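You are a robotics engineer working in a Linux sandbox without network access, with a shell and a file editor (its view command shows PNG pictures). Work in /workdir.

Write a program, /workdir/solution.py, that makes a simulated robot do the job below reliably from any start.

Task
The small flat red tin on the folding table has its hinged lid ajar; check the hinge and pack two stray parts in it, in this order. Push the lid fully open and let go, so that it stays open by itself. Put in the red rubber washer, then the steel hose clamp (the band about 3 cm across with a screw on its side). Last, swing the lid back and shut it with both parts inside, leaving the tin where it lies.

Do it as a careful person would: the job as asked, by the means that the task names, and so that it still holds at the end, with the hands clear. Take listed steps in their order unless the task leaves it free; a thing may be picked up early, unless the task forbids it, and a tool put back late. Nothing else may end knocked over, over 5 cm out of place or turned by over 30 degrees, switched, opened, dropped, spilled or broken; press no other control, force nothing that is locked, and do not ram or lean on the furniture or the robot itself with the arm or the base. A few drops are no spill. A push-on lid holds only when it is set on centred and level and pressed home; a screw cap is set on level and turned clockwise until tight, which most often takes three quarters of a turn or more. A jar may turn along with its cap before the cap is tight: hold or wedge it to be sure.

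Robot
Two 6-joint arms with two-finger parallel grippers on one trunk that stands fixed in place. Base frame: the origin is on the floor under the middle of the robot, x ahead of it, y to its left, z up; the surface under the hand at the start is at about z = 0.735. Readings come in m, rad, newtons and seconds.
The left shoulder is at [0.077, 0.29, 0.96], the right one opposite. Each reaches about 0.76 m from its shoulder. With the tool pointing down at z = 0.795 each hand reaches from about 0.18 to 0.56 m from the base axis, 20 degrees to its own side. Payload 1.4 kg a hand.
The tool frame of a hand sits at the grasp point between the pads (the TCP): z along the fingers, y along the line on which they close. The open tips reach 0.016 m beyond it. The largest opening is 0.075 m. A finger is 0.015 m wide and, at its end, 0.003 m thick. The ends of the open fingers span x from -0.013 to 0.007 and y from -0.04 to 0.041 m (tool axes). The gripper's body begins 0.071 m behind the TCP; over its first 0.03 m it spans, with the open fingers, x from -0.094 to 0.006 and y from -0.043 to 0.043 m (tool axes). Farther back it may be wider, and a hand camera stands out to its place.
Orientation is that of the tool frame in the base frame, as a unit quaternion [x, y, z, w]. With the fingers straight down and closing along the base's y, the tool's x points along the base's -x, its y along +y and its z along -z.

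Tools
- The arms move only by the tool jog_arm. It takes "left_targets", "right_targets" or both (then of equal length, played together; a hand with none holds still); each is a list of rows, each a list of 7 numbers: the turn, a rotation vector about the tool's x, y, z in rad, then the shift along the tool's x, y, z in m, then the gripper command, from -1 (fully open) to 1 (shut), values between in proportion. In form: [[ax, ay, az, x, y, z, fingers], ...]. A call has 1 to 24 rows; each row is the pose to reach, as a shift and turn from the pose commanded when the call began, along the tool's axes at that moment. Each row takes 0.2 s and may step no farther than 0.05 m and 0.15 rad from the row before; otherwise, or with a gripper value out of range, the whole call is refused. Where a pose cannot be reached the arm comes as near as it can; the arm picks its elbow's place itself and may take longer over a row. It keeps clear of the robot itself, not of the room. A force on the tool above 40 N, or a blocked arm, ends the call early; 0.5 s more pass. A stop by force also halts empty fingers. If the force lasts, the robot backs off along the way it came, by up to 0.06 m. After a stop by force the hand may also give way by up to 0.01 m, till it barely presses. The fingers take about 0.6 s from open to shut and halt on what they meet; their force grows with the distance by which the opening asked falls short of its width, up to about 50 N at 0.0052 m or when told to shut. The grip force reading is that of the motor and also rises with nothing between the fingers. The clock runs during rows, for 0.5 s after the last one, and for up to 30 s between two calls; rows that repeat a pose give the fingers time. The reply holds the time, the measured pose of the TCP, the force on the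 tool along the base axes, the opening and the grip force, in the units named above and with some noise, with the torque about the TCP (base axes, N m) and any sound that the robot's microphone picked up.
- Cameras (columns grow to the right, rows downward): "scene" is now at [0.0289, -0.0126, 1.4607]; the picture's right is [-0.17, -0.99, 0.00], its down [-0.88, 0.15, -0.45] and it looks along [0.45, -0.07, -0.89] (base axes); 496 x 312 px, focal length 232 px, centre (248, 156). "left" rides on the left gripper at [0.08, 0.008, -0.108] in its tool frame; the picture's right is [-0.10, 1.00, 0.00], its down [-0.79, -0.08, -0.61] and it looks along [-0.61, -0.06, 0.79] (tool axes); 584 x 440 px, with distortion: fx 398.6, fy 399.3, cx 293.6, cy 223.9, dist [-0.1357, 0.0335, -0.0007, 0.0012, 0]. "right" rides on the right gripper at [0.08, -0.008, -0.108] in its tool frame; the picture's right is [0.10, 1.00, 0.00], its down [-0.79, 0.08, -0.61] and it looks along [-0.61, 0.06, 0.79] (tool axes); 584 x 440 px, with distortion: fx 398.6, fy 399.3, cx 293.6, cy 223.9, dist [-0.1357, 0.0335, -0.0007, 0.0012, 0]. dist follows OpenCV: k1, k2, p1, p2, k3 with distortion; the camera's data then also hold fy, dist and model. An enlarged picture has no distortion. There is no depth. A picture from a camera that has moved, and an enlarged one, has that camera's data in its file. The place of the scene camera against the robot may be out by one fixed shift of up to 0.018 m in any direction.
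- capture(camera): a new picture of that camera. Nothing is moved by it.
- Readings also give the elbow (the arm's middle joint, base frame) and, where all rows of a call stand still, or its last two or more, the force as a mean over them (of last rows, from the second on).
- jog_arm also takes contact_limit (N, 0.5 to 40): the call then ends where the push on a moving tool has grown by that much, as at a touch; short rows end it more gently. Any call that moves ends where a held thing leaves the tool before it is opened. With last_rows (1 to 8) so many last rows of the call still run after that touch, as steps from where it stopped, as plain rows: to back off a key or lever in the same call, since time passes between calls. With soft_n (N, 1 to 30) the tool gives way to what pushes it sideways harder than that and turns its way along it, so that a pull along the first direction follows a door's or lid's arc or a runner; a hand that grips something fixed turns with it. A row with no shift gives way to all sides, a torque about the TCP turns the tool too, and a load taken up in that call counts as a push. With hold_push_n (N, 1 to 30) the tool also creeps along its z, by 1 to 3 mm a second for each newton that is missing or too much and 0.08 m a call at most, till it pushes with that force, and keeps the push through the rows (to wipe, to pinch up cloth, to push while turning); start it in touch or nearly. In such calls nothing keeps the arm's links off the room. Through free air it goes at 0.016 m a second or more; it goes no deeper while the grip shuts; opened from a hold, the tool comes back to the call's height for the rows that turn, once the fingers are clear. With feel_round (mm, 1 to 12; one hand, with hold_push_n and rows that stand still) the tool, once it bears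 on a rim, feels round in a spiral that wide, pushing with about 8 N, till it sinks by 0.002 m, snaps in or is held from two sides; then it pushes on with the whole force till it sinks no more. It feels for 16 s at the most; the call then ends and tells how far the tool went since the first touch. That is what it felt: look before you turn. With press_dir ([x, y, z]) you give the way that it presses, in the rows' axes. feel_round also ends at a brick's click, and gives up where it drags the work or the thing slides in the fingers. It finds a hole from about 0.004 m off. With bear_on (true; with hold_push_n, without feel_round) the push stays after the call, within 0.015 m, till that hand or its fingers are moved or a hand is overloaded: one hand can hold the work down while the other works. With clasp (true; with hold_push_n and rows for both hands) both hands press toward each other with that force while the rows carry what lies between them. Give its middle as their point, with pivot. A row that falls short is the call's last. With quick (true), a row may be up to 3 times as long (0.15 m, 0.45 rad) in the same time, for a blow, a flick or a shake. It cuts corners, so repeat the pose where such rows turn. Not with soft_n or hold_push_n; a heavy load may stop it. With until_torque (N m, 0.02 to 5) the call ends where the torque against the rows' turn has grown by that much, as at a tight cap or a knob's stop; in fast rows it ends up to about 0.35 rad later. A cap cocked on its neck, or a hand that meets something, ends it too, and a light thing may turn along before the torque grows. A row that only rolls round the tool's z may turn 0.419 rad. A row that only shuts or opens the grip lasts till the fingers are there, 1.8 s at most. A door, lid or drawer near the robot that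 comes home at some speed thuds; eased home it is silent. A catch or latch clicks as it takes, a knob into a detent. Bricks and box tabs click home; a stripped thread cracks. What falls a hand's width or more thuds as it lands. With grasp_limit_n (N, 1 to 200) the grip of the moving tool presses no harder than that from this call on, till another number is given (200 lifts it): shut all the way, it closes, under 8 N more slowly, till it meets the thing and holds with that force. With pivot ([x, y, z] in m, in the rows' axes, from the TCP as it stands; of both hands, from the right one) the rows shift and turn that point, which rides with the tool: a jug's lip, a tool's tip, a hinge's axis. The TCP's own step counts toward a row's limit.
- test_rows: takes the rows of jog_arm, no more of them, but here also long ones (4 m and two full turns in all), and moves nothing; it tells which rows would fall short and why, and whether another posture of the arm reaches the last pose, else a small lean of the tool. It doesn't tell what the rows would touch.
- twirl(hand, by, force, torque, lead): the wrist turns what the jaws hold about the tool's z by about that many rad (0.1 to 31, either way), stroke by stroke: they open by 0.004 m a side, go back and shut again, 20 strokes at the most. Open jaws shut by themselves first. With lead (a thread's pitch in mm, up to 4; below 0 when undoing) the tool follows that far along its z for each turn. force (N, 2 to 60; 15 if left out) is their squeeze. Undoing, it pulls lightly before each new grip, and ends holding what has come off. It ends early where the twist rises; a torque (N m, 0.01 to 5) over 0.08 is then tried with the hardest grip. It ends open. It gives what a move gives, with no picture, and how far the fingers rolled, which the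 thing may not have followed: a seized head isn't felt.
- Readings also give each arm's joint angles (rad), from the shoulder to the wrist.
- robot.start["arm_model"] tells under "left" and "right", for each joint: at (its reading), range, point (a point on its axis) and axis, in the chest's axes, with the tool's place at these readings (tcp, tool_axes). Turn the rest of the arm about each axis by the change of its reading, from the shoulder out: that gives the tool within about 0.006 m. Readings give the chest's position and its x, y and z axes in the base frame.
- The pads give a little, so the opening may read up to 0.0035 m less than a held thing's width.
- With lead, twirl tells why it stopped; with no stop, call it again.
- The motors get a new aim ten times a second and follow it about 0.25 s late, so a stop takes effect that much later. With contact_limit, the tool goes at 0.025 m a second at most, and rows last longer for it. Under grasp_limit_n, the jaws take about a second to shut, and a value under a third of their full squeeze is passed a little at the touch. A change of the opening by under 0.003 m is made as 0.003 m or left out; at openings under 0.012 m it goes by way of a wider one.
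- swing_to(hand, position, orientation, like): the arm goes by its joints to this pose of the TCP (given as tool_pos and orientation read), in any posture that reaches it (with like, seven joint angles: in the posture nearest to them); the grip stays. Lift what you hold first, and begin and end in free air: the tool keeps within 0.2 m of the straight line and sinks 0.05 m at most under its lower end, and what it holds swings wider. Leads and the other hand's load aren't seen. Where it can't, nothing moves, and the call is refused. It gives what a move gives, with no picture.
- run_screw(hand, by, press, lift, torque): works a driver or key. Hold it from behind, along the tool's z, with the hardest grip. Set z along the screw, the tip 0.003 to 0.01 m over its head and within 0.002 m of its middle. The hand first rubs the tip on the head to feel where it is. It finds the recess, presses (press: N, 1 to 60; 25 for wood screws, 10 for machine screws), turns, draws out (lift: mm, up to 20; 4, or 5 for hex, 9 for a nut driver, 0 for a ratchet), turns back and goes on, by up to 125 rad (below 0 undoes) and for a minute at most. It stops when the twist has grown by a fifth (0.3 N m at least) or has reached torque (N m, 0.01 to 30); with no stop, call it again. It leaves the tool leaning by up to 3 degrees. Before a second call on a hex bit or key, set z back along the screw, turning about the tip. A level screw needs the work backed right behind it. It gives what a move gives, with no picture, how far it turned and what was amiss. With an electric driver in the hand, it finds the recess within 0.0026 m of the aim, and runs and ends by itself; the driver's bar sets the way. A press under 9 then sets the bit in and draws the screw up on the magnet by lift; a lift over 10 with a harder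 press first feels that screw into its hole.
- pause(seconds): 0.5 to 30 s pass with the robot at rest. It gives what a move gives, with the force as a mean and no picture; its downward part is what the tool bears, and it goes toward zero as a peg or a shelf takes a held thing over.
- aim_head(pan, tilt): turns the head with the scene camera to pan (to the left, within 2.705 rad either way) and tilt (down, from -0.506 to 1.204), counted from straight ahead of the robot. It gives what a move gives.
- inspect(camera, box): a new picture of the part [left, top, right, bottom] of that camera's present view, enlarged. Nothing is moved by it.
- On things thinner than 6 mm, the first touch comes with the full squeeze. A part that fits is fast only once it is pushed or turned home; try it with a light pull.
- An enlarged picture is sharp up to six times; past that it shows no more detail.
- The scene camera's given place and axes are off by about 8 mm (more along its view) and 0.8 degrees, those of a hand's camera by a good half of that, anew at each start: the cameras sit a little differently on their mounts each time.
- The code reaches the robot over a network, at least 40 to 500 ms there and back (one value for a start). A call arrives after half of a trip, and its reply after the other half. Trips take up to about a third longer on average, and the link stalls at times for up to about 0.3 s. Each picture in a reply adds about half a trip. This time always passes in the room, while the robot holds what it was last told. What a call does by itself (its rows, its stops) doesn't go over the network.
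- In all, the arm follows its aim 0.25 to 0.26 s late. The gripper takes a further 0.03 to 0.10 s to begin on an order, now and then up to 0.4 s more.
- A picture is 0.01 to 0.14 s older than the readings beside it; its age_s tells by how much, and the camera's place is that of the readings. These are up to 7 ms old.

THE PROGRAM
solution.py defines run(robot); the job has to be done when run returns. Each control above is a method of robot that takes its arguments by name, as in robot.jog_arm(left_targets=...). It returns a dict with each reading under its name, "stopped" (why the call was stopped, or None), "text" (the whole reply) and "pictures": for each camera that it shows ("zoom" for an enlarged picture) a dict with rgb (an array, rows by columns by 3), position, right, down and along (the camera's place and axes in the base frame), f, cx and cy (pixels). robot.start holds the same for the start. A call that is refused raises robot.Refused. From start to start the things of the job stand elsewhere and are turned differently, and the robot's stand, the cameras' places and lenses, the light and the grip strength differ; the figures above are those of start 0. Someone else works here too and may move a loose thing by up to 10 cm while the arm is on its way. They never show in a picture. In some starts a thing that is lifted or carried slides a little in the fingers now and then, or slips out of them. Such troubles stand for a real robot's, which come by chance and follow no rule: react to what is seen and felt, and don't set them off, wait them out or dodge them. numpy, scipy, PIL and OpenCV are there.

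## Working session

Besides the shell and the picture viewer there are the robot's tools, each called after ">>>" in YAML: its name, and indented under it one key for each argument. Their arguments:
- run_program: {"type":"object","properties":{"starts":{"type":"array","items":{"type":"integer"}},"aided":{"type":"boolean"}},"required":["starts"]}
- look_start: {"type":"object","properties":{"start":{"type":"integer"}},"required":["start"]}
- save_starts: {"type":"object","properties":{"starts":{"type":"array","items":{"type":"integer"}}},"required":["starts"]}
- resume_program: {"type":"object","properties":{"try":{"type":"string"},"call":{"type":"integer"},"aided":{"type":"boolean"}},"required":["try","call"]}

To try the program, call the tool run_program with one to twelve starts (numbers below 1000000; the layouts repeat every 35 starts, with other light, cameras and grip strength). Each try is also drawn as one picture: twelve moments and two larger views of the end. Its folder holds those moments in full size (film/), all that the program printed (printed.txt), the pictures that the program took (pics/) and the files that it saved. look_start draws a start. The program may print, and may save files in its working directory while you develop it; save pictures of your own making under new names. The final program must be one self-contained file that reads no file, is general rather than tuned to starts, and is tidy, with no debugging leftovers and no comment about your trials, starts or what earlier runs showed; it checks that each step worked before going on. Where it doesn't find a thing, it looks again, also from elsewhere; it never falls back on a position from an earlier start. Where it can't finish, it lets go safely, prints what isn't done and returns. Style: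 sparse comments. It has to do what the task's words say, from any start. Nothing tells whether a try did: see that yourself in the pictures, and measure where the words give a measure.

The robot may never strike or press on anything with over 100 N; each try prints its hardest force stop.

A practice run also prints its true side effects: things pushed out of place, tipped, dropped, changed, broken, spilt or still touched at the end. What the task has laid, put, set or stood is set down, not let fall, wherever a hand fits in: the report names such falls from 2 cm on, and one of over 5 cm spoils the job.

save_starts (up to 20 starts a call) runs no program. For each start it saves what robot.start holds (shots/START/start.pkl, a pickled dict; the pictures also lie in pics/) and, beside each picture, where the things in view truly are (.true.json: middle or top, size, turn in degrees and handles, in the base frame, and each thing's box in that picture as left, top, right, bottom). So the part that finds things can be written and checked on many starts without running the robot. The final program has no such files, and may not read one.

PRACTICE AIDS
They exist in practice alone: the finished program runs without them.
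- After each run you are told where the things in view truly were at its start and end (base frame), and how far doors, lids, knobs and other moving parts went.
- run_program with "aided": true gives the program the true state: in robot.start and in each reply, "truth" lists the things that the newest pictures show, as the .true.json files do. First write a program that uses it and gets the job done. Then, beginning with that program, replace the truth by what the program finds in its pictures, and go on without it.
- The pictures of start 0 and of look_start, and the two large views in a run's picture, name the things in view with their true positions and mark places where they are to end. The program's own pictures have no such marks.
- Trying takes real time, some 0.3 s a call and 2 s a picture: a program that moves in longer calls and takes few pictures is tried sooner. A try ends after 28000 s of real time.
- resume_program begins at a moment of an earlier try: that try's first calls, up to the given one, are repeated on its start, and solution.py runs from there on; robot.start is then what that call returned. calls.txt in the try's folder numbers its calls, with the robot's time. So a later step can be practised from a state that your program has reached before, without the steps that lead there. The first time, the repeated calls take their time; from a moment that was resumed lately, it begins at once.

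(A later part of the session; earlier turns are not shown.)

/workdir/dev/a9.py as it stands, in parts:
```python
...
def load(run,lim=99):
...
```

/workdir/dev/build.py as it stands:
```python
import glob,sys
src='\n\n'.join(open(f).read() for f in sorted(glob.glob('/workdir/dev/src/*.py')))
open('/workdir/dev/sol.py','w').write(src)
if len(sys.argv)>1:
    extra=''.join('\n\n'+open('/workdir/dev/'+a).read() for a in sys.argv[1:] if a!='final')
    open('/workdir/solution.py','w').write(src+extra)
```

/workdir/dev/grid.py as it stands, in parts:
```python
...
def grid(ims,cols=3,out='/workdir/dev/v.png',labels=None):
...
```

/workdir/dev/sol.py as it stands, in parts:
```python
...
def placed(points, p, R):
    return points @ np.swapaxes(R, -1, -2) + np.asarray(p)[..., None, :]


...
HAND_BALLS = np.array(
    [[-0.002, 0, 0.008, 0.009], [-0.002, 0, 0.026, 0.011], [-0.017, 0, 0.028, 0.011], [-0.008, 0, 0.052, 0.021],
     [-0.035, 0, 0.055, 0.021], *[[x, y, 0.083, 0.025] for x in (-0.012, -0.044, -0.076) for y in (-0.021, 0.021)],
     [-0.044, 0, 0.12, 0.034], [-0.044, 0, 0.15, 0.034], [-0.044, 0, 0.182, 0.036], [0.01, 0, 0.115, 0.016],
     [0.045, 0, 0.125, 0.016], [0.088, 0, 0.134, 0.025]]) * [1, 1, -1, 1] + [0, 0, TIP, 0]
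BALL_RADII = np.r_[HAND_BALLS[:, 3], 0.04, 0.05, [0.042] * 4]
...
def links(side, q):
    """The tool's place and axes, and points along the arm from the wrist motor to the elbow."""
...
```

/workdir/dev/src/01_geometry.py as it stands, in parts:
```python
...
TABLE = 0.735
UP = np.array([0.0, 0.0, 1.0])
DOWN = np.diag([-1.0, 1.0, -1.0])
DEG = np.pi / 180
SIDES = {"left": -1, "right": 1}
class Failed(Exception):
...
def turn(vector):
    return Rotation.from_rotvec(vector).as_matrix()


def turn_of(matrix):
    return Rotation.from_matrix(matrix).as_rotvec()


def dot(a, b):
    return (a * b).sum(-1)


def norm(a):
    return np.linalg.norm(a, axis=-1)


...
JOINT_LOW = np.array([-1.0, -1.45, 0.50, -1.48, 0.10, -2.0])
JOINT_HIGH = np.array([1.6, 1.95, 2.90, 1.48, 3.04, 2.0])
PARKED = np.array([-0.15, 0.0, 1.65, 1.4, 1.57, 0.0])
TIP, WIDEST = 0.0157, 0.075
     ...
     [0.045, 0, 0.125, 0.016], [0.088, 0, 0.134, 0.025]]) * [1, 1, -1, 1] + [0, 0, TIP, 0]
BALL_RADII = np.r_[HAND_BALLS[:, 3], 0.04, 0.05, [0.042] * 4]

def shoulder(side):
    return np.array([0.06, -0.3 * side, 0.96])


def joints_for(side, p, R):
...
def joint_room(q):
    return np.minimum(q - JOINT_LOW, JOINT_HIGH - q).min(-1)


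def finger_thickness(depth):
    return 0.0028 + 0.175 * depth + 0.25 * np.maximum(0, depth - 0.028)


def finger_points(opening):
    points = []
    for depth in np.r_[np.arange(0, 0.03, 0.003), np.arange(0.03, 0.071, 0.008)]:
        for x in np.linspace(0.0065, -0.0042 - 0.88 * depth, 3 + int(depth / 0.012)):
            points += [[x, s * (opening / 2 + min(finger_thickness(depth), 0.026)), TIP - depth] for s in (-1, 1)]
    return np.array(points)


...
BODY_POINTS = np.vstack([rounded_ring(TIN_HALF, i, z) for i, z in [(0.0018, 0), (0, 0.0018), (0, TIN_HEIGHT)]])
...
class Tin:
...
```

```bash
cd /workdir; cat > dev/t1.py <<'E'
import sys,pickle; sys.path.insert(0,'/workdir/dev')
from sol import *
DD=pickle.load(open('dev/coll.pkl','rb'))[0]
def balls(side,q):
    p,R,c=links(side,q); return np.vstack([placed(HAND_BALLS[:,:3],p,R),c])
for r17,r18 in [(0.04,0.05),(0.048,0.05),(0.052,0.052)]:
    RR=BALL_RADII.copy(); RR[17]=r17; RR[18]=r18
    g=[];w=[]
    for ql,qr,t in DD:
        d=cdist(balls(-1,np.array(ql)),balls(1,np.array(qr)))-RR[:,None]-RR; g.append(d.min()); w.append(np.unravel_index(d.argmin(),d.shape))
    g=np.array(g); print(len(g),np.round(np.percentile(g,[0,10,50,90,97,100])*1e3,1)); print([(int(w[i][0]),int(w[i][1]),round(g[i]*1e3)) for i in np.argsort(-g)[:15]])
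E
python dev/t1.py; python - <<'E'
import pickle
rec=pickle.load(open('/workdir/runs/004_start1/rec.pkl','rb'))
for n,k,o in rec:
    if n=='inspect':
        z=o['pictures']['zoom']; print(k,z['rgb'].shape,{a:b for a,b in z.items() if a!='rgb'})
E
```

```text
314 [-48.  -31.6  -9.5  18.5  23.5  41.8]
[(9, 17, 42), (9, 17, 33), (17, 17, 27), (18, 17, 27), (9, 17, 27), (17, 17, 26), (17, 17, 25), (17, 8, 25), (3, 9, 24), (18, 17, 24), (18, 17, 23), (17, 17, 23), (17, 17, 22), (18, 17, 22), (18, 17, 21)]
314 [-48.  -32.1 -11.7   9.1  13.2  33.8]
[(9, 17, 34), (9, 17, 25), (5, 17, 20), (9, 17, 19), (18, 17, 16), (18, 17, 15), (17, 17, 14), (18, 17, 14), (18, 17, 13), (18, 17, 13), (9, 17, 13), (17, 18, 13), (18, 17, 12), (16, 17, 12), (9, 9, 12)]
314 [-48.  -32.1 -13.9   2.8   8.2  29.8]
[(9, 17, 30), (9, 17, 21), (5, 17, 16), (9, 17, 15), (18, 17, 10), (9, 17, 10), (9, 17, 9), (18, 17, 9), (17, 18, 9), (16, 17, 8), (17, 10, 8), (18, 17, 8), (18, 17, 8), (13, 17, 8), (18, 17, 7)]
{'camera': 'left', 'box': [200, 100, 400, 250]} (443, 584, 3) {'position': array([0.2449, 0.0542, 0.9597]), 'right': array([ 0.0955,  0.9955, -0.0071]), 'down': array([ 0.783 , -0.0707,  0.618 ]), 'along': array([ 0.6147, -0.0645, -0.7861]), 'f': 1139.6, 'cx': 273.4, 'cy': 364.3, 'age_s': 0.026}
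{'camera': 'scene', 'box': [170, 90, 330, 210]} (312, 496, 3) {'position': array([0.0387, 0.0084, 1.4689]), 'right': array([ 0.0992, -0.9951,  0.    ]), 'down': array([-0.8368, -0.0834, -0.5411]), 'along': array([ 0.5385,  0.0537, -0.8409]), 'f': 592.4, 'cx': 242.8, 'cy': 171.6, 'age_s': 0.044}
```

```bash
cd /workdir/dev/src && sed -i 's/BALL_RADII = np.r_\[HAND_BALLS\[:, 3\], 0.04, 0.05, \[0.042\] \* 4\]/BALL_RADII = np.r_[HAND_BALLS[:, 3], 0.052, 0.052, [0.042] * 4]/' 01_geometry.py && cat > 02_model.py <<'E'
# ---------------------------------------------------------------- pictures and calibration

@dataclass
class View:
    camera: str
    rgb: np.ndarray
    position: np.ndarray
    axes: np.ndarray
    lens: np.ndarray
    dist: np.ndarray
    hidden: np.ndarray = None

    @staticmethod
    def of(camera, picture):
        axes = Rotation.from_matrix(np.c_[picture["right"], picture["down"], picture["along"]]).as_matrix()
        lens = np.array([[picture["f"], 0, picture["cx"]], [0, picture.get("fy", picture["f"]), picture["cy"]], [0, 0, 1]])
        return View(camera, np.asarray(picture["rgb"]), np.array(picture["position"], float), axes, lens,
                    np.array(picture.get("dist", np.zeros(5)), float))

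    def depth(self, points):
        return (points - self.position) @ self.axes[:, 2]

    def project(self, points):
        seen = (points - self.position) @ self.axes
        x, y = np.moveaxis(np.clip(seen[..., :2] / np.maximum(seen[..., 2:], 1e-3), -1.6, 1.6), -1, 0)
        k1, k2, p1, p2, k3 = self.dist
        r = x * x + y * y
        gain = 1 + r * (k1 + r * (k2 + r * k3))
        bent = np.stack([x * gain + 2 * p1 * x * y + p2 * (r + 2 * x * x),
                         y * gain + 2 * p2 * x * y + p1 * (r + 2 * y * y)], -1)
        return bent * np.diag(self.lens)[:2] + self.lens[:2, 2]

    def on_plane(self, pixel, z):
        flat = cv2.undistortPoints(np.array([[pixel]], float), self.lens, self.dist).ravel()
        ray = self.axes @ np.r_[flat, 1]
        return self.position + ray * (z - self.position[2]) / min(ray[2], -0.05)

    def shows(self, pixels):
        return sample(~self.hidden * 1.0, pixels) > 0.99


def sample(image, pixels):
    return map_coordinates(image, [pixels[..., 1], pixels[..., 0]], order=1)


def balanced(rgb, blur):
    image = cv2.GaussianBlur(rgb.astype(np.float32), (0, 0), blur)
    some = image[::4, ::4].reshape(-1, 3)
    grey = some[(some.max(1) < 245) & (some.min(1) > 60) & (some.max(1) < 1.35 * some.min(1))]
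    return image / np.median(grey / grey.mean(1)[:, None], 0) if len(grey) > 50 else image


def redness(image):
    """How red each pixel is: outright, and for its brightness."""
    chroma = image[..., 0] - 2 * image[..., 1] + image[..., 2]
    return chroma, chroma / (image[..., 0] + image[..., 1] + 12)


def fingertip_offset(view):
    """The shift of a hand camera (given in tool axes) that puts the open fingers where its picture shows them."""
    strokes = []
    for s in (-1, 1):
        y, edge = s * WIDEST / 2, [s * (WIDEST / 2 + finger_thickness(d)) for d in (0.002, 0.024)]
        strokes += [([0.0065, edge[0], TIP - 0.002], [0.0065, edge[1], TIP - 0.024], 14, [0, s, 0]),
                    ([0.0065, y + s * 0.0006, TIP], [0.0065, y + s * 0.0022, TIP], 3, UP),
                    ([0.0045, y, TIP], [-0.0032, y, TIP], 6, UP),
                    ([-0.0051, y, TIP - 0.001], [-0.0183, y, TIP - 0.016], 12, [-1, 0, 0])]
    points = np.vstack([np.linspace(a, b, n) for a, b, n, _ in strokes])
    pixels = view.project(points)
    tangent = view.project(points + np.vstack([[np.subtract(b, a) / 20] * n for a, b, n, _ in strokes])) - pixels
    outward = view.project(points + np.vstack([[out] * n for *_, n, out in strokes]) * 0.001) - pixels
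    normal = tangent[:, ::-1] * [1, -1] / norm(tangent)[:, None]
    normal *= np.sign(dot(outward, normal))[:, None]
    grey = cv2.GaussianBlur(view.rgb.astype(np.float32).mean(2), (0, 0), 0.7)
    tried = pixels + np.mgrid[-34:35, -34:35].reshape(2, -1).T[:, None]
    step = np.clip(np.log((sample(grey, tried + 2 * normal) + 15) / (sample(grey, tried - 2 * normal) + 15)), -0.3, 0.6)
    near = np.vstack([tried[step[:, half].sum(1).argmax(), half] for half in np.split(np.arange(len(points)), 2)])
    across = near[:, None] + normal[:, None] * np.linspace(-3, 3, 25)[:, None]
    slope = sample(grey, across + 0.6 * normal[:, None]) - sample(grey, across - 0.6 * normal[:, None])
    found, good = across[np.arange(len(points)), slope.argmax(1)], slope.max(1) > 8
    fit = least_squares(lambda shift: good * dot(view.project(points - shift) - found, normal), np.zeros(3),
                        loss="cauchy", f_scale=0.7, x_scale=0.001)
    return fit.x if (good & (np.abs(fit.fun) < 1)).mean() > 0.8 else None


def outline(view, tin):
    """Points on the tin's silhouette, as weights of its corners, and their outward normals in the picture."""
    corners = view.project(tin.corners()).astype(np.float32)
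    split = len(BODY_POINTS)
    hulls = [cv2.convexHull(corners[a:b], returnPoints=False)[:, 0] + a for a, b in [(0, split), (split, None)]]
    weights, normals = [], []
    for hull, other in (hulls, hulls[::-1]):
        ahead = np.roll(hull, -1)
        side = corners[ahead] - corners[hull]
        run = np.r_[0, np.cumsum(norm(side))]
        at = np.arange(0, run[-1], max(run[-1] / 110, 3))
        k = np.searchsorted(run, at, side="right") - 1
        share = ((at - run[k]) / norm(side[k]))[:, None]
        weight = np.eye(len(corners))[hull[k]] * (1 - share) + np.eye(len(corners))[ahead[k]] * share
        free = [cv2.pointPolygonTest(corners[other], tuple(map(float, p)), True) < -1.5 for p in weight @ corners]
        weights.append(weight[free])
        normals.append((side[k, ::-1] * [1, -1] / norm(side[k])[:, None])[free])
    return np.vstack(weights), np.vstack(normals)


def red_edges(red, pixels, normals, reach):
    offsets = np.arange(-reach - 3, reach + 3.1, 0.5)
    across = pixels[:, None] + normals[:, None] * offsets[:, None]
    chroma, share = sample(red[0], across), sample(red[1], across)
    slope = chroma[:, 5:-7] - chroma[:, 7:-5]
    score = slope * (share[:, 1:-11] > 0.11) * (share[:, 12:] < 0.09)
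    i, j = np.arange(len(pixels)), np.clip(score.argmax(1), 1, score.shape[1] - 2)
    a, b, c = slope[i, j - 1], slope[i, j], slope[i, j + 1]
    good = (score[i, j] > 2.5) & (b >= a) & (b >= c)
    return pixels + normals * (offsets[j + 6] + good * 0.25 * (a - c) / (a - 2 * b + c - 1e-6))[:, None], good


def red_patches(view, red):
    """A third-size picture: 1 where red, 0 where not, in between where an arm hides the table."""
    patches = np.where(view.hidden, 0.4, np.clip((red[1] - 0.07) / 0.1, 0, 1)).astype(np.float32)
    return cv2.resize(patches, None, fx=1 / 3, fy=1 / 3, interpolation=cv2.INTER_AREA)


def match_silhouette(view, patches, tin, reach):
    """How well the tin's silhouette covers red and is edged by other colours, and at what shift in pixels."""
    corners = (view.project(tin.corners()) - 1) / 3
    low = corners.min(0).astype(int) - 5
    size = corners.max(0).astype(int) + 6 - low
    shape = np.zeros(size[::-1], np.float32)
    for part in np.split(np.int32((corners - low) * 16), [len(BODY_POINTS)]):
        cv2.fillConvexPoly(shape, cv2.convexHull(part), 1, shift=4)
    border = cv2.dilate(shape, np.ones((9, 9))) - shape
    reach = int(reach / 3)
    window = cv2.warpAffine(patches, np.c_[np.eye(2), reach - low], tuple(map(int, size + 2 * reach)), borderValue=0.4)
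    score = cv2.matchTemplate(window, shape / shape.sum() - border / border.sum(), cv2.TM_CCORR)
    _, best, _, at = cv2.minMaxLoc(score)
    return best, (np.array(at) - reach) * 3.0


class Model:
    """A Kalman filter over the errors of both arms and the head camera, and the tin's pose."""
    # An arm: joint offsets, shift and turn of its shoulder, turn and shift of its camera.
    ARM_SPREAD = np.r_[np.array([0.3, 0.3, 0.6, 3.6, 3.0, 2.4]) * DEG, np.repeat([0.01, 0.7 * DEG, 0.4 * DEG, 0.004], 3)]
    SLOTS = {"left": np.arange(18), "right": np.arange(18, 36), "scene": np.arange(36, 42), "tin": np.arange(42, 46)}

    def __init__(self, start):
        self.state = np.zeros(46)
        self.spread = np.diag(np.r_[self.ARM_SPREAD, self.ARM_SPREAD, [0.016] * 3, [0.8 * DEG] * 3, [1.0] * 4] ** 2)
        self.mounts = {}
        for name in SIDES:
            view, (p, R) = View.of(name, start["pictures"][name]), read_pose(start, name)
            self.mounts[name] = R.T @ (view.position - p), R.T @ view.axes

    @property
    def tin(self):
        return Tin(*self.state[self.SLOTS["tin"]])

    def doubt_tin(self, shift, yaw, lid):
        self.spread[self.SLOTS["tin"], self.SLOTS["tin"]] += np.array([shift, shift, yaw, lid]) ** 2

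    def true_links(self, name, q, state=None):
        errors, base = (self.state if state is None else state)[self.SLOTS[name]], shoulder(SIDES[name])
        p, R, chain = links(SIDES[name], q + errors[:6])
        tilt, shift = turn(errors[9:12]), base + errors[6:9]
        return (p - base) @ tilt.T + shift, tilt @ R, (chain - base) @ tilt.T + shift

    def joints(self, name, p, R):
        errors, base = self.state[self.SLOTS[name]], shoulder(SIDES[name])
        tilt = turn(errors[9:12])
        return joints_for(SIDES[name], (p - base - errors[6:9]) @ tilt + base, tilt.T @ R) - errors[:6]

    def balls(self, name, q):
        p, R, chain = self.true_links(name, q)
        return np.concatenate([placed(HAND_BALLS[:, :3], p, R), chain], -2)

    def corrected(self, view, state=None):
        errors = (self.state if state is None else state)[self.SLOTS[view.camera]]
        if view.camera == "scene":
            return replace(view, position=view.position + errors[:3], axes=view.axes @ turn(errors[3:]))
        place, axes = self.mounts[view.camera]
        R = view.axes @ axes.T
        p, R, _ = self.true_links(view.camera, joints_for(SIDES[view.camera], view.position - R @ place, R), state)
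        twist = turn(errors[12:15])
        return replace(view, position=p + R @ (TIP * UP + twist @ (place + errors[15:] - TIP * UP)), axes=R @ twist @ axes)

    def learn_mount(self, views):
        name = views[0].camera
        place, axes = self.mounts[name]
        offset = fingertip_offset(replace(views[0], position=place, axes=axes, rgb=np.max([v.rgb for v in views], 0)))
        if offset is not None:
            slots = self.SLOTS[name][15:]
            gain = self.spread[:, slots] @ np.linalg.inv(self.spread[np.ix_(slots, slots)] + np.eye(3) * 0.0007**2)
            self.state = self.state + gain @ (offset - self.state[slots])
            self.spread = self.spread - gain @ self.spread[slots]
        return offset is not None

    def fit(self, view, red, guess, shift):
        """Fit the tin's outline, starting from a guess shifted in the picture: share matched, state, spread."""
        slack = np.repeat([0.003 * norm(self.corrected(view).position - guess.origin), 0.15 * DEG], 3)
        prior = np.r_[self.state, np.zeros(6)]
        prior[self.SLOTS["tin"][2]] += 2 * np.pi * round((guess.yaw - self.tin.yaw) / (2 * np.pi))
        stiffness = np.diag(np.r_[np.zeros(46), slack**-2])
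        stiffness[:46, :46] = np.linalg.inv(self.spread)
        x = prior.copy()
        x[self.SLOTS["tin"]] = guess.x, guess.y, guess.yaw, guess.lid
        free = np.r_[self.SLOTS[view.camera], self.SLOTS["tin"], 46:52]

        def setting(x):
            seen = self.corrected(view, x)
            seen = replace(seen, position=seen.position + x[46:49], axes=seen.axes @ turn(x[49:]))
            return seen, Tin(*x[self.SLOTS["tin"]])

        def pixels_at(x):
            seen, tin = setting(x)
            return seen.project(weights @ tin.corners())

        for reach in (0, 14, 10, 7, 5, 3, 3):
            weights, normals = outline(*setting(x))
            pixels = pixels_at(x)
            found, good = red_edges(red, pixels, normals, reach) if reach else (pixels + shift, True)
            shown = view.shows(found + 3 * normals) & view.shows(found - 3 * normals)
            if shown.sum() < 40:
                return 0.0, None, None
            slopes = np.zeros((len(pixels), 52))
            slopes[:, free] = np.array([dot(pixels_at(x + step) - pixels, normals) for step in np.eye(52)[free] * 1e-5]).T / 1e-5
            miss, step = dot(found - pixels, normals), np.zeros(52)
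            for scale in (2.0, 1.0, 0.5, 0.25):
                left = miss - slopes @ step
                trust = good * shown / (1 + (left / max(scale * reach, 0.7)) ** 2) if reach else shown / 50
                information = stiffness + slopes.T @ (slopes * trust[:, None])
                step = np.linalg.solve(information, slopes.T @ (trust * miss) - stiffness @ (x - prior))
            x = x + step
        matched = (good & shown & (np.abs(miss - slopes @ step) < 1.2)).sum() / shown.sum()
        plausible = (x - prior) @ stiffness @ (x - prior) < 45
        return matched * plausible, x[:46], np.linalg.inv(information)[:46, :46]

    def accept(self, view, red, guesses):
        matched, state, spread = max((self.fit(view, red, *guess) for guess in guesses), key=lambda fit: fit[0],
                                     default=(0, None, None))
        if matched > 0.6:
            self.state, self.spread = state, spread
        return matched > 0.6

    def track_tin(self, view):
        """Update from a picture of the tin near where it is believed to be."""
        seen, red, tin = self.corrected(view), redness(balanced(view.rgb, 0.8)), self.tin
        patches, doubt = red_patches(view, red), 2 * np.sqrt(self.spread[-1, -1])
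        lids = [tin.lid] + [lid for lid in np.arange(0, 131, 10) * DEG if abs(lid - tin.lid) < doubt]
        matches = [(*match_silhouette(seen, patches, replace(tin, lid=lid), 110), lid) for lid in lids]
        matches.sort(key=lambda match: -match[0])
        return self.accept(view, red, [(replace(tin, lid=lid), shift) for _, shift, lid in matches[:2]])

    def search_tin(self, view, lids):
        """Try every red patch of the right size as the tin, turned any way."""
        seen, red = self.corrected(view), redness(balanced(view.rgb, 0.8))
        patches = red_patches(view, red)
        thick = cv2.morphologyEx(np.uint8(patches > 0.6), cv2.MORPH_OPEN, np.ones((3, 3), np.uint8))
        _, _, boxes, middles = cv2.connectedComponentsWithStats(thick)
        matches = []
        for box, middle in zip(boxes[1:], middles[1:] * 3 + 1):
            spot = seen.on_plane(middle, TABLE + 0.025)
            scale = seen.lens[0, 0] / seen.depth(spot)
            if box[4] * 9 / scale**2 < 0.002 or norm(spot[:2]) > 0.7:
                continue
            for yaw, lid in product(np.arange(0, 360, 10) * DEG, lids):
                score, shift = match_silhouette(seen, patches, Tin(*spot[:2], yaw, lid), 0.08 * scale)
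                matches.append((score, Tin(*seen.on_plane(middle + shift, spot[2])[:2], yaw, lid)))
        guesses = []
        for _, tin in sorted(matches, key=lambda match: -match[0]):
            if len(guesses) < 6 and all(norm(tin.corners() - other.corners()).max() > 0.035 for other, _ in guesses):
                guesses.append((tin, np.zeros(2)))
        before = self.spread.copy()
        self.doubt_tin(1.0, 4.0, 1.0)
        if not self.accept(view, red, guesses):
            self.spread = before
            return False
        return True
E
cat > 03_arm.py <<'E'
# ---------------------------------------------------------------- moving the arms

def read_pose(reply, name):
    return np.array(reply[name + "_tool_pos"]), Rotation.from_quat(reply[name + "_orientation"]).as_matrix()


class Arm:
    """Moves one arm through true poses, leading each joint by what its friction holds back."""
    FRICTION = np.array([0.003, 0.011, 0.007, 0.005, 0.004, 0.004])

    def __init__(self, robot, model, name):
        self.robot, self.model, self.name, self.side = robot, model, name, SIDES[name]
        self.lead, self.grip = np.zeros(6), -1.0
        self.read(robot.start)

    def read(self, reply):
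        self.q = joints_for(self.side, *read_pose(reply, self.name))
        self.opening = reply[self.name + "_grip_width"]

    @property
    def pose(self):
        return self.model.true_links(self.name, self.q)[:2]

    def joints(self, p, R):
        return self.model.joints(self.name, p, R)

    def jog(self, rows, **options):
        try:
            reply = self.robot.jog_arm(**{self.name + "_targets": np.asarray(rows, float).tolist()}, **options)
        except self.robot.Refused as refusal:
            raise Failed(f"a move was refused ({refusal})") from refusal
        self.read(reply)
        return reply

    def follow(self, path, pressing=False, **options):
        """Go through rows of joint readings. When pressing, the command may stay beyond what the tool touches."""
        command, lead, commands = self.q + self.lead, self.lead, []
        for step, q in zip(np.diff(np.vstack([self.q, path]), axis=0), path):
            lead = np.clip(lead + 6 * step, -self.FRICTION, self.FRICTION)
            commands.append(q + lead)
        for first in range(0, len(commands), 24):
            p0, R0, _ = links(self.side, command)
            chunk = np.array(commands[first:first + 24])
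            p, R, _ = links(self.side, chunk)
            reply = self.jog(np.c_[turn_of(R0.T @ R), (p - p0) @ R0, np.full(len(chunk), self.grip)], **options)
            if reply["stopped"]:
                self.lead = np.zeros(6)
                raise Failed(f"the {self.name} arm was stopped ({reply['stopped']})")
            command = chunk[-1]
        limit = self.FRICTION * (12 if pressing else 1)
        self.lead = np.clip(command - self.q, -limit, limit)

    def line(self, p, R, step, start=None):
        p0, R0 = start or self.pose
        angle = turn_of(R0.T @ R)
        count = int(max(norm(p - p0) / step, norm(angle) / 0.09)) + 1
        share = np.arange(1, count + 1)[:, None] / count
        return self.joints(p0 + share * (p - p0), R0 @ turn(share * angle))

    def glide(self, p, R, step=0.015, **options):
        self.follow(self.line(p, R, step), **options)

    def settle(self, p, R, within=0.0012):
        for _ in range(4):
            if norm(self.pose[0] - p) < within:
                return
            self.glide(p, R, 0.01)
        if norm(self.pose[0] - p) > 0.005:
            raise Failed(f"the {self.name} hand did not get to its place")

    def raised(self, q, height):
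        """The posture with the shoulder lifted until the whole hand is that high over the table."""
        q = q.copy()
        while (self.model.balls(self.name, q)[:, 2] - BALL_RADII).min() < TABLE + height and q[1] > JOINT_LOW[1]:
            q[[1, 3]] += -0.02, 0.02 * (q[3] < JOINT_HIGH[3] - 0.05)
        return q

    def route(self, start, stops):
        path = [start]
        for stop in stops:
            p, R, _ = links(self.side, np.linspace(path[-1], stop, 20))
            turned = norm(turn_of(np.swapaxes(R[:-1], 1, 2) @ R[1:]))
            count = int(19 * max(norm(np.diff(p, axis=0)).max() / 0.03, turned.max() / 0.11)) + 1
            if np.abs(stop - path[-1]).max() > 1e-6:
                path += list(np.linspace(path[-1], stop, count + 1)[1:])
        return np.array(path[1:] or path)

    def travel(self, q, height=0.13):
        """Swing by the joints to a posture, keeping over whatever stands on the table."""
        if np.abs(q - self.q).max() < 0.03:
            return
        if min(q[0], self.q[0]) < 0.2:
            height = max(height, 0.23)
        self.follow(self.route(self.q, [self.raised(self.q, height), self.raised(q, height), q]))

    def set_opening(self, opening, **options):
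        self.grip = float(np.clip(1 - 2 * opening / WIDEST, -1, 1))
        return self.jog([[0, 0, 0, 0, 0, 0, self.grip]] * 3, **options)
E
cat > 05_job.py <<'E'
# ---------------------------------------------------------------- the job

class Job:
    def __init__(self, robot):
        self.robot, self.model = robot, Model(robot.start)
        self.arms = {name: Arm(robot, self.model, name) for name in SIDES}
        self.left, self.right = self.arms.values()
        self.head = None

    def picture(self, camera, box=None):
        if box is None:
            view = View.of(camera, self.robot.capture(camera=camera)["pictures"][camera])
        else:
            view = View.of(camera, self.robot.inspect(camera=camera, box=box)["pictures"]["zoom"])
        seen, hidden = self.model.corrected(view), np.zeros(view.rgb.shape[:2], np.uint8)
        for arm in self.arms.values():
            fingers = seen.project(placed(finger_points(arm.opening), *arm.pose))
            for finger in (fingers[0::2], fingers[1::2]) if seen.depth(arm.pose[0]) > 0.05 else ():
                cv2.fillConvexPoly(hidden, cv2.convexHull(np.int32(finger)), 1)
            for ball, radius in zip(self.model.balls(arm.name, arm.q)[5:], BALL_RADII[5:]):
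                if arm.name != camera and seen.depth(ball) > radius:
                    size = seen.lens[0, 0] * radius / seen.depth(ball)
                    cv2.circle(hidden, tuple(map(int, seen.project(ball))), int(size), 1, -1)
        view.hidden = cv2.dilate(hidden, np.ones((15, 15), np.uint8)) > 0
        return view

    def close_up(self, spot, width):
        """An enlarged picture from the head, about that wide on the table."""
        seen = self.model.corrected(self.head)
        size = np.array(seen.rgb.shape[1::-1])
        half = size * min(seen.lens[0, 0] * width / seen.depth(spot) / size[0], 1) / 2
        middle = np.clip(seen.project(spot), half, size - half)
        return self.picture("scene", [int(v) for v in np.r_[middle - half, middle + half]])

    def park(self):
        for arm in sorted(self.arms.values(), key=lambda arm: -arm.pose[0][2]):
            arm.travel(PARKED)

    def find_tin(self):
        self.park()
        lids = np.array([0, 25, 45, 65, 90, 110, 130]) * DEG
        for pan, tilt in [(0.1, 1.05), (-0.35, 1.05), (0.55, 1.05)]:
            self.robot.aim_head(pan=pan, tilt=tilt)
            self.head = self.picture("scene")
            spot = 0.42 * np.array([np.cos(pan - 0.1), np.sin(pan - 0.1), 0]) + TABLE * UP
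            if self.model.search_tin(self.close_up(spot, 0.7), lids):
                return
        raise Failed("the tin was not found")

    def viewpoint(self, arm, spot, distance, roll, lean, sway=0.0):
        """The reachable posture nearest to these angles from which the hand camera sees the spot beyond the fingers."""
        out = (spot - shoulder(arm.side)) * [1, 1, 0]
        angles = np.array(list(product(np.arange(-100, 101, 10), np.arange(-20, 51, 10), [sway / 2, sway])))
        R = (turn(UP * np.arctan2(out[1], out[0])) @ Rotation.from_euler("XYZ", angles[:, ::-1] * [1, -1, 1], True).as_matrix() @ DOWN)
        p = spot - R @ (self.model.mounts[arm.name][0] + distance * np.array([-0.37, 0, 0.93]))
        q = arm.joints(p, R)
        lowest = (self.model.balls(arm.name, q)[..., 2] - BALL_RADII).min(-1) - TABLE
        cost = norm((angles - [roll, lean, sway]) * [1, 2, 1]) + 1e4 * (np.maximum(0.05 - joint_room(q), 0) + np.maximum(0.115 - lowest, 0))
        return q[cost.argmin()]

    def calibrate(self, arm):
        views, fits = [], 0
        for distance, *angles in [(0.34, 0, 10, 0), (0.29, 60, 10, 0), (0.29, -60, 10, 0), (0.29, 0, 0, 25),
                                  (0.29, 0, 30, -25), (0.3, 30, 20, 15), (0.3, -30, 20, -15)]:
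            arm.travel(self.viewpoint(arm, self.model.tin.origin + 0.02 * UP, distance, *angles), 0.115)
            views.append(self.picture(arm.name))
            fits += self.model.track_tin(views[-1])
            if fits >= 5:
                break
        self.model.learn_mount(views)
        arm.travel(PARKED)
        if fits < 3:
            raise Failed(f"the {arm.name} hand camera did not see the tin well")
E
cd /workdir; cat > dev/hook.py <<'E'
import pickle, time, traceback
class Rec:
    def __init__(s, robot):
        s._r=robot; s.start=robot.start; s.Refused=robot.Refused; s.log=[('start',{},dict(robot.start))]; s.T={}; s.last=robot.start; s._t(robot.start)
    def _t(s,o):
        for t in o.get('truth') or []: s.T[t['name']]=t
    def __getattr__(s,n):
        def f(**k):
            o=getattr(s._r,n)(**k); s.log.append((n,k,dict(o))); s._t(o)
            if 'time_s' in o and 'left_tool_pos' in o: s.last=o
            return o
        return f
    def note(s,n,**k): s.log.append((n,k,{}))
    def tin(s):
        l=s.T['red tin lid']; t=s.T['hose clamp tin']
        return Tin(t['centre'][0],t['centre'][1],np.arctan2(-l['axis'][1],-l['axis'][0]),np.radians(l['now']))
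    def save(s): pickle.dump(s.log,open('rec.pkl','wb'))
def ts(t): return '(%.4f %.4f yaw %.1f lid %.1f)'%(t.x,t.y,(np.degrees(t.yaw)+180)%360-180,np.degrees(t.lid))
def vd(v): return dict(v.__dict__)
_acc=Model.accept
def _accept(self,view,red,guesses):
    ms=[]; f=self.fit
    def g(*a):
        r=f(*a); ms.append(round(float(r[0]),2)); return r
    self.fit=g; ok=_acc(self,view,red,guesses); del self.fit
    print('   fit',view.camera,ms,ts(self.tin)); return ok
Model.accept=_accept
E
cat > dev/x_survey.py <<'E'
def run(robot):
    r=Rec(robot); J=Job(r); out=[]
    try:
        t=time.process_time(); J.find_tin(); print('truth',ts(r.tin()),time.process_time()-t)
        J.model.track_tin(J.close_up(J.model.tin.origin+0.02*UP,0.3))
        for a in J.arms.values(): J.calibrate(a); print(a.name,np.round(J.model.state[Model.SLOTS[a.name]]*1e3,1))
        for x,y in product((0.33,0.52),(-0.1,0.17)):
            v=J.close_up(np.array([x,y,TABLE]),0.37); out.append(('tile',vd(J.model.corrected(v)),dict(r.T)))
        a=J.left
        for n in ['new washer','hose clamp']:
            if n not in r.T: print('no',n); continue
            c=np.array(r.T[n]['centre'])
            for d,roll in [(0.26,0),(0.24,50)]:
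                a.travel(J.viewpoint(a,c,d,roll,10),0.115); v=J.picture('left'); out.append((n,vd(J.model.corrected(v)),dict(r.T)))
        print('time',r.last['time_s'],len(r.log))
    except Exception: traceback.print_exc()
    pickle.dump((out,J.model.state),open('views.pkl','wb')); r.save()
E
python dev/build.py hook.py x_survey.py && python -c "import solution"
```

```text
(no output)
```

>>> run_program:
  starts: [4]
  aided: true

```text
start 4: the program ran to its end; ended at 68 s after 40 calls; force stops 0; side effects: none; picture: runs/010_start4/film.png
truly, at the start (base frame, m): red tin lid middle [0.371, -0.038, 0.781], turned to 44.7 degrees (shut 0.0, open 130.0); new washer middle [0.279, 0.127, 0.738], turned 88.0 degrees; hose clamp tin middle [0.363, -0.03, 0.744], turned -136.0 degrees; hose clamp middle [0.31, 0.165, 0.739], turned -169.0 degrees; rubber eraser block middle [0.365, -0.166, 0.747], turned -10.0 degrees; rubber stopper middle [0.363, -0.199, 0.746], turned 0.0 degrees; square key middle [0.386, -0.184, 0.742], turned -101.0 degrees; dark nut middle [0.398, -0.183, 0.741], turned 0.0 degrees; flux brush middle [0.427, -0.145, 0.741], turned 3.0 degrees; brass slug middle [0.414, -0.185, 0.741], turned 0.0 degrees; steel coupler middle [0.402, -0.202, 0.744], turned 0.0 degrees; carpenter pencil middle [0.429, -0.175, 0.741], turned -18.0 degrees; rubber washer middle [0.43, -0.2, 0.74], turned 0.0 degrees; large socket middle [0.449, -0.201, 0.748], turned 0.0 degrees; flapper chain middle [0.465, 0.088, 0.738], turned -90.0 degrees; yellow pencil middle [0.512, -0.141, 0.744], turned -177.0 degrees
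truly, at the end (base frame, m): red tin lid middle [0.371, -0.038, 0.781], turned to 44.7 degrees (shut 0.0, open 130.0); new washer middle [0.279, 0.127, 0.738], turned 88.0 degrees; hose clamp tin middle [0.363, -0.03, 0.744], turned -136.0 degrees; hose clamp middle [0.31, 0.165, 0.739], turned -169.0 degrees; left tool box latch middle [0.307, -0.485, 0.924], turned to 84.0 degrees (shut 0.0, open 100.0); flapper chain middle [0.465, 0.088, 0.738], turned -90.0 degrees; screw packet middle [0.419, -0.454, 0.825], turned 4.0 degrees; parts dish middle [0.422, -0.465, 0.83], turned 1.0 degrees; cotter pin middle [0.439, -0.48, 0.822], turned 13.0 degrees; toilet flapper middle [0.538, 0.09, 0.754], turned -23.0 degrees; green cap middle [0.374, -0.319, 0.744], turned 0.0 degrees; bagged brass nuts middle [0.428, -0.522, 0.825], turned 1.0 degrees; pocket screwdriver middle [0.433, -0.307, 0.744], turned -4.0 degrees; bagged supply tube middle [0.546, 0.259, 0.745], turned -2.0 degrees; rubber stopper middle [0.363, -0.199, 0.746], turned 0.0 degrees; steel spacer middle [0.447, -0.325, 0.741], turned 0.0 degrees
truly, parts that move: red tin lid turns from 0 (shut) to 130 (open) degrees: 44.7 at the start, 44.7 to 44.7 on the way, 44.7 at the end; large roller wheel turns from 0 (shut) to 360 (open) degrees: 0.7 at the start, 0.7 to 0.7 on the way, 0.7 at the end; left tool box latch turns from 0 (shut) to 100 (open) degrees: 84 at the start, 84 to 84 on the way, 84 at the end
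   fit scene [0.98, 0.0, 0.0, 0.84, 0.0, 0.78] (0.3664 -0.0424 yaw -136.0 lid 45.0)
truth (0.3630 -0.0300 yaw -135.4 lid 44.7) 0.27872311299999997
   fit scene [1.0] (0.3641 -0.0405 yaw -136.1 lid 44.6)
   fit left [0.93] (0.3758 -0.0386 yaw -135.9 lid 44.6)
   fit left [0.91] (0.3739 -0.0357 yaw -135.8 lid 44.6)
   fit left [0.96] (0.3734 -0.0347 yaw -135.9 lid 44.6)
   fit left [0.89] (0.3729 -0.0353 yaw -136.1 lid 44.7)
   fit left [0.73] (0.3741 -0.0364 yaw -136.1 lid 44.5)
left [  0.4   0.4   0.7 -76.7 -30.  -30.   -3.3  -1.5   0.3   7.5  -9.6  -2.2
  -3.    0.8   0.6   5.3   0.9   0.9]
   fit right [0.97] (0.3700 -0.0368 yaw -136.5 lid 44.5)
   fit right [0.98] (0.3680 -0.0369 yaw -136.5 lid 44.5)
   fit right [0.95] (0.3670 -0.0377 yaw -136.5 lid 44.5)
   fit right [1.0] (0.3662 -0.0381 yaw -136.3 lid 44.6)
   fit right [0.93] (0.3654 -0.0378 yaw -136.3 lid 44.7)
right [ 1.000e-01  3.300e+00  7.300e+00  2.210e+01  1.130e+01 -1.233e+02
  8.200e+00  4.000e-01 -8.000e-01 -9.800e+00 -1.590e+01  2.000e-01
  6.600e+00 -1.080e+01 -1.500e+00  4.000e-01  8.000e-01 -2.200e+00]
time 68.0 41
```

```bash
cd /workdir; cat > dev/t2.py <<'E'
import sys,pickle; sys.path.insert(0,'/workdir/dev')
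from sol import *; from grid import grid
out,_=pickle.load(open(sys.argv[1]+'/views.pkl','rb'))
ims=[]
for n,v,T in out:
    v=View(**v); im=v.rgb.copy(); c,_=cv2.findContours(np.uint8(v.hidden),cv2.RETR_LIST,cv2.CHAIN_APPROX_NONE); cv2.drawContours(im,c,-1,(0,255,0),1); ims.append(im)
grid(ims,3)
E
python dev/t2.py runs/010_start4
```

```text
(no output)
```

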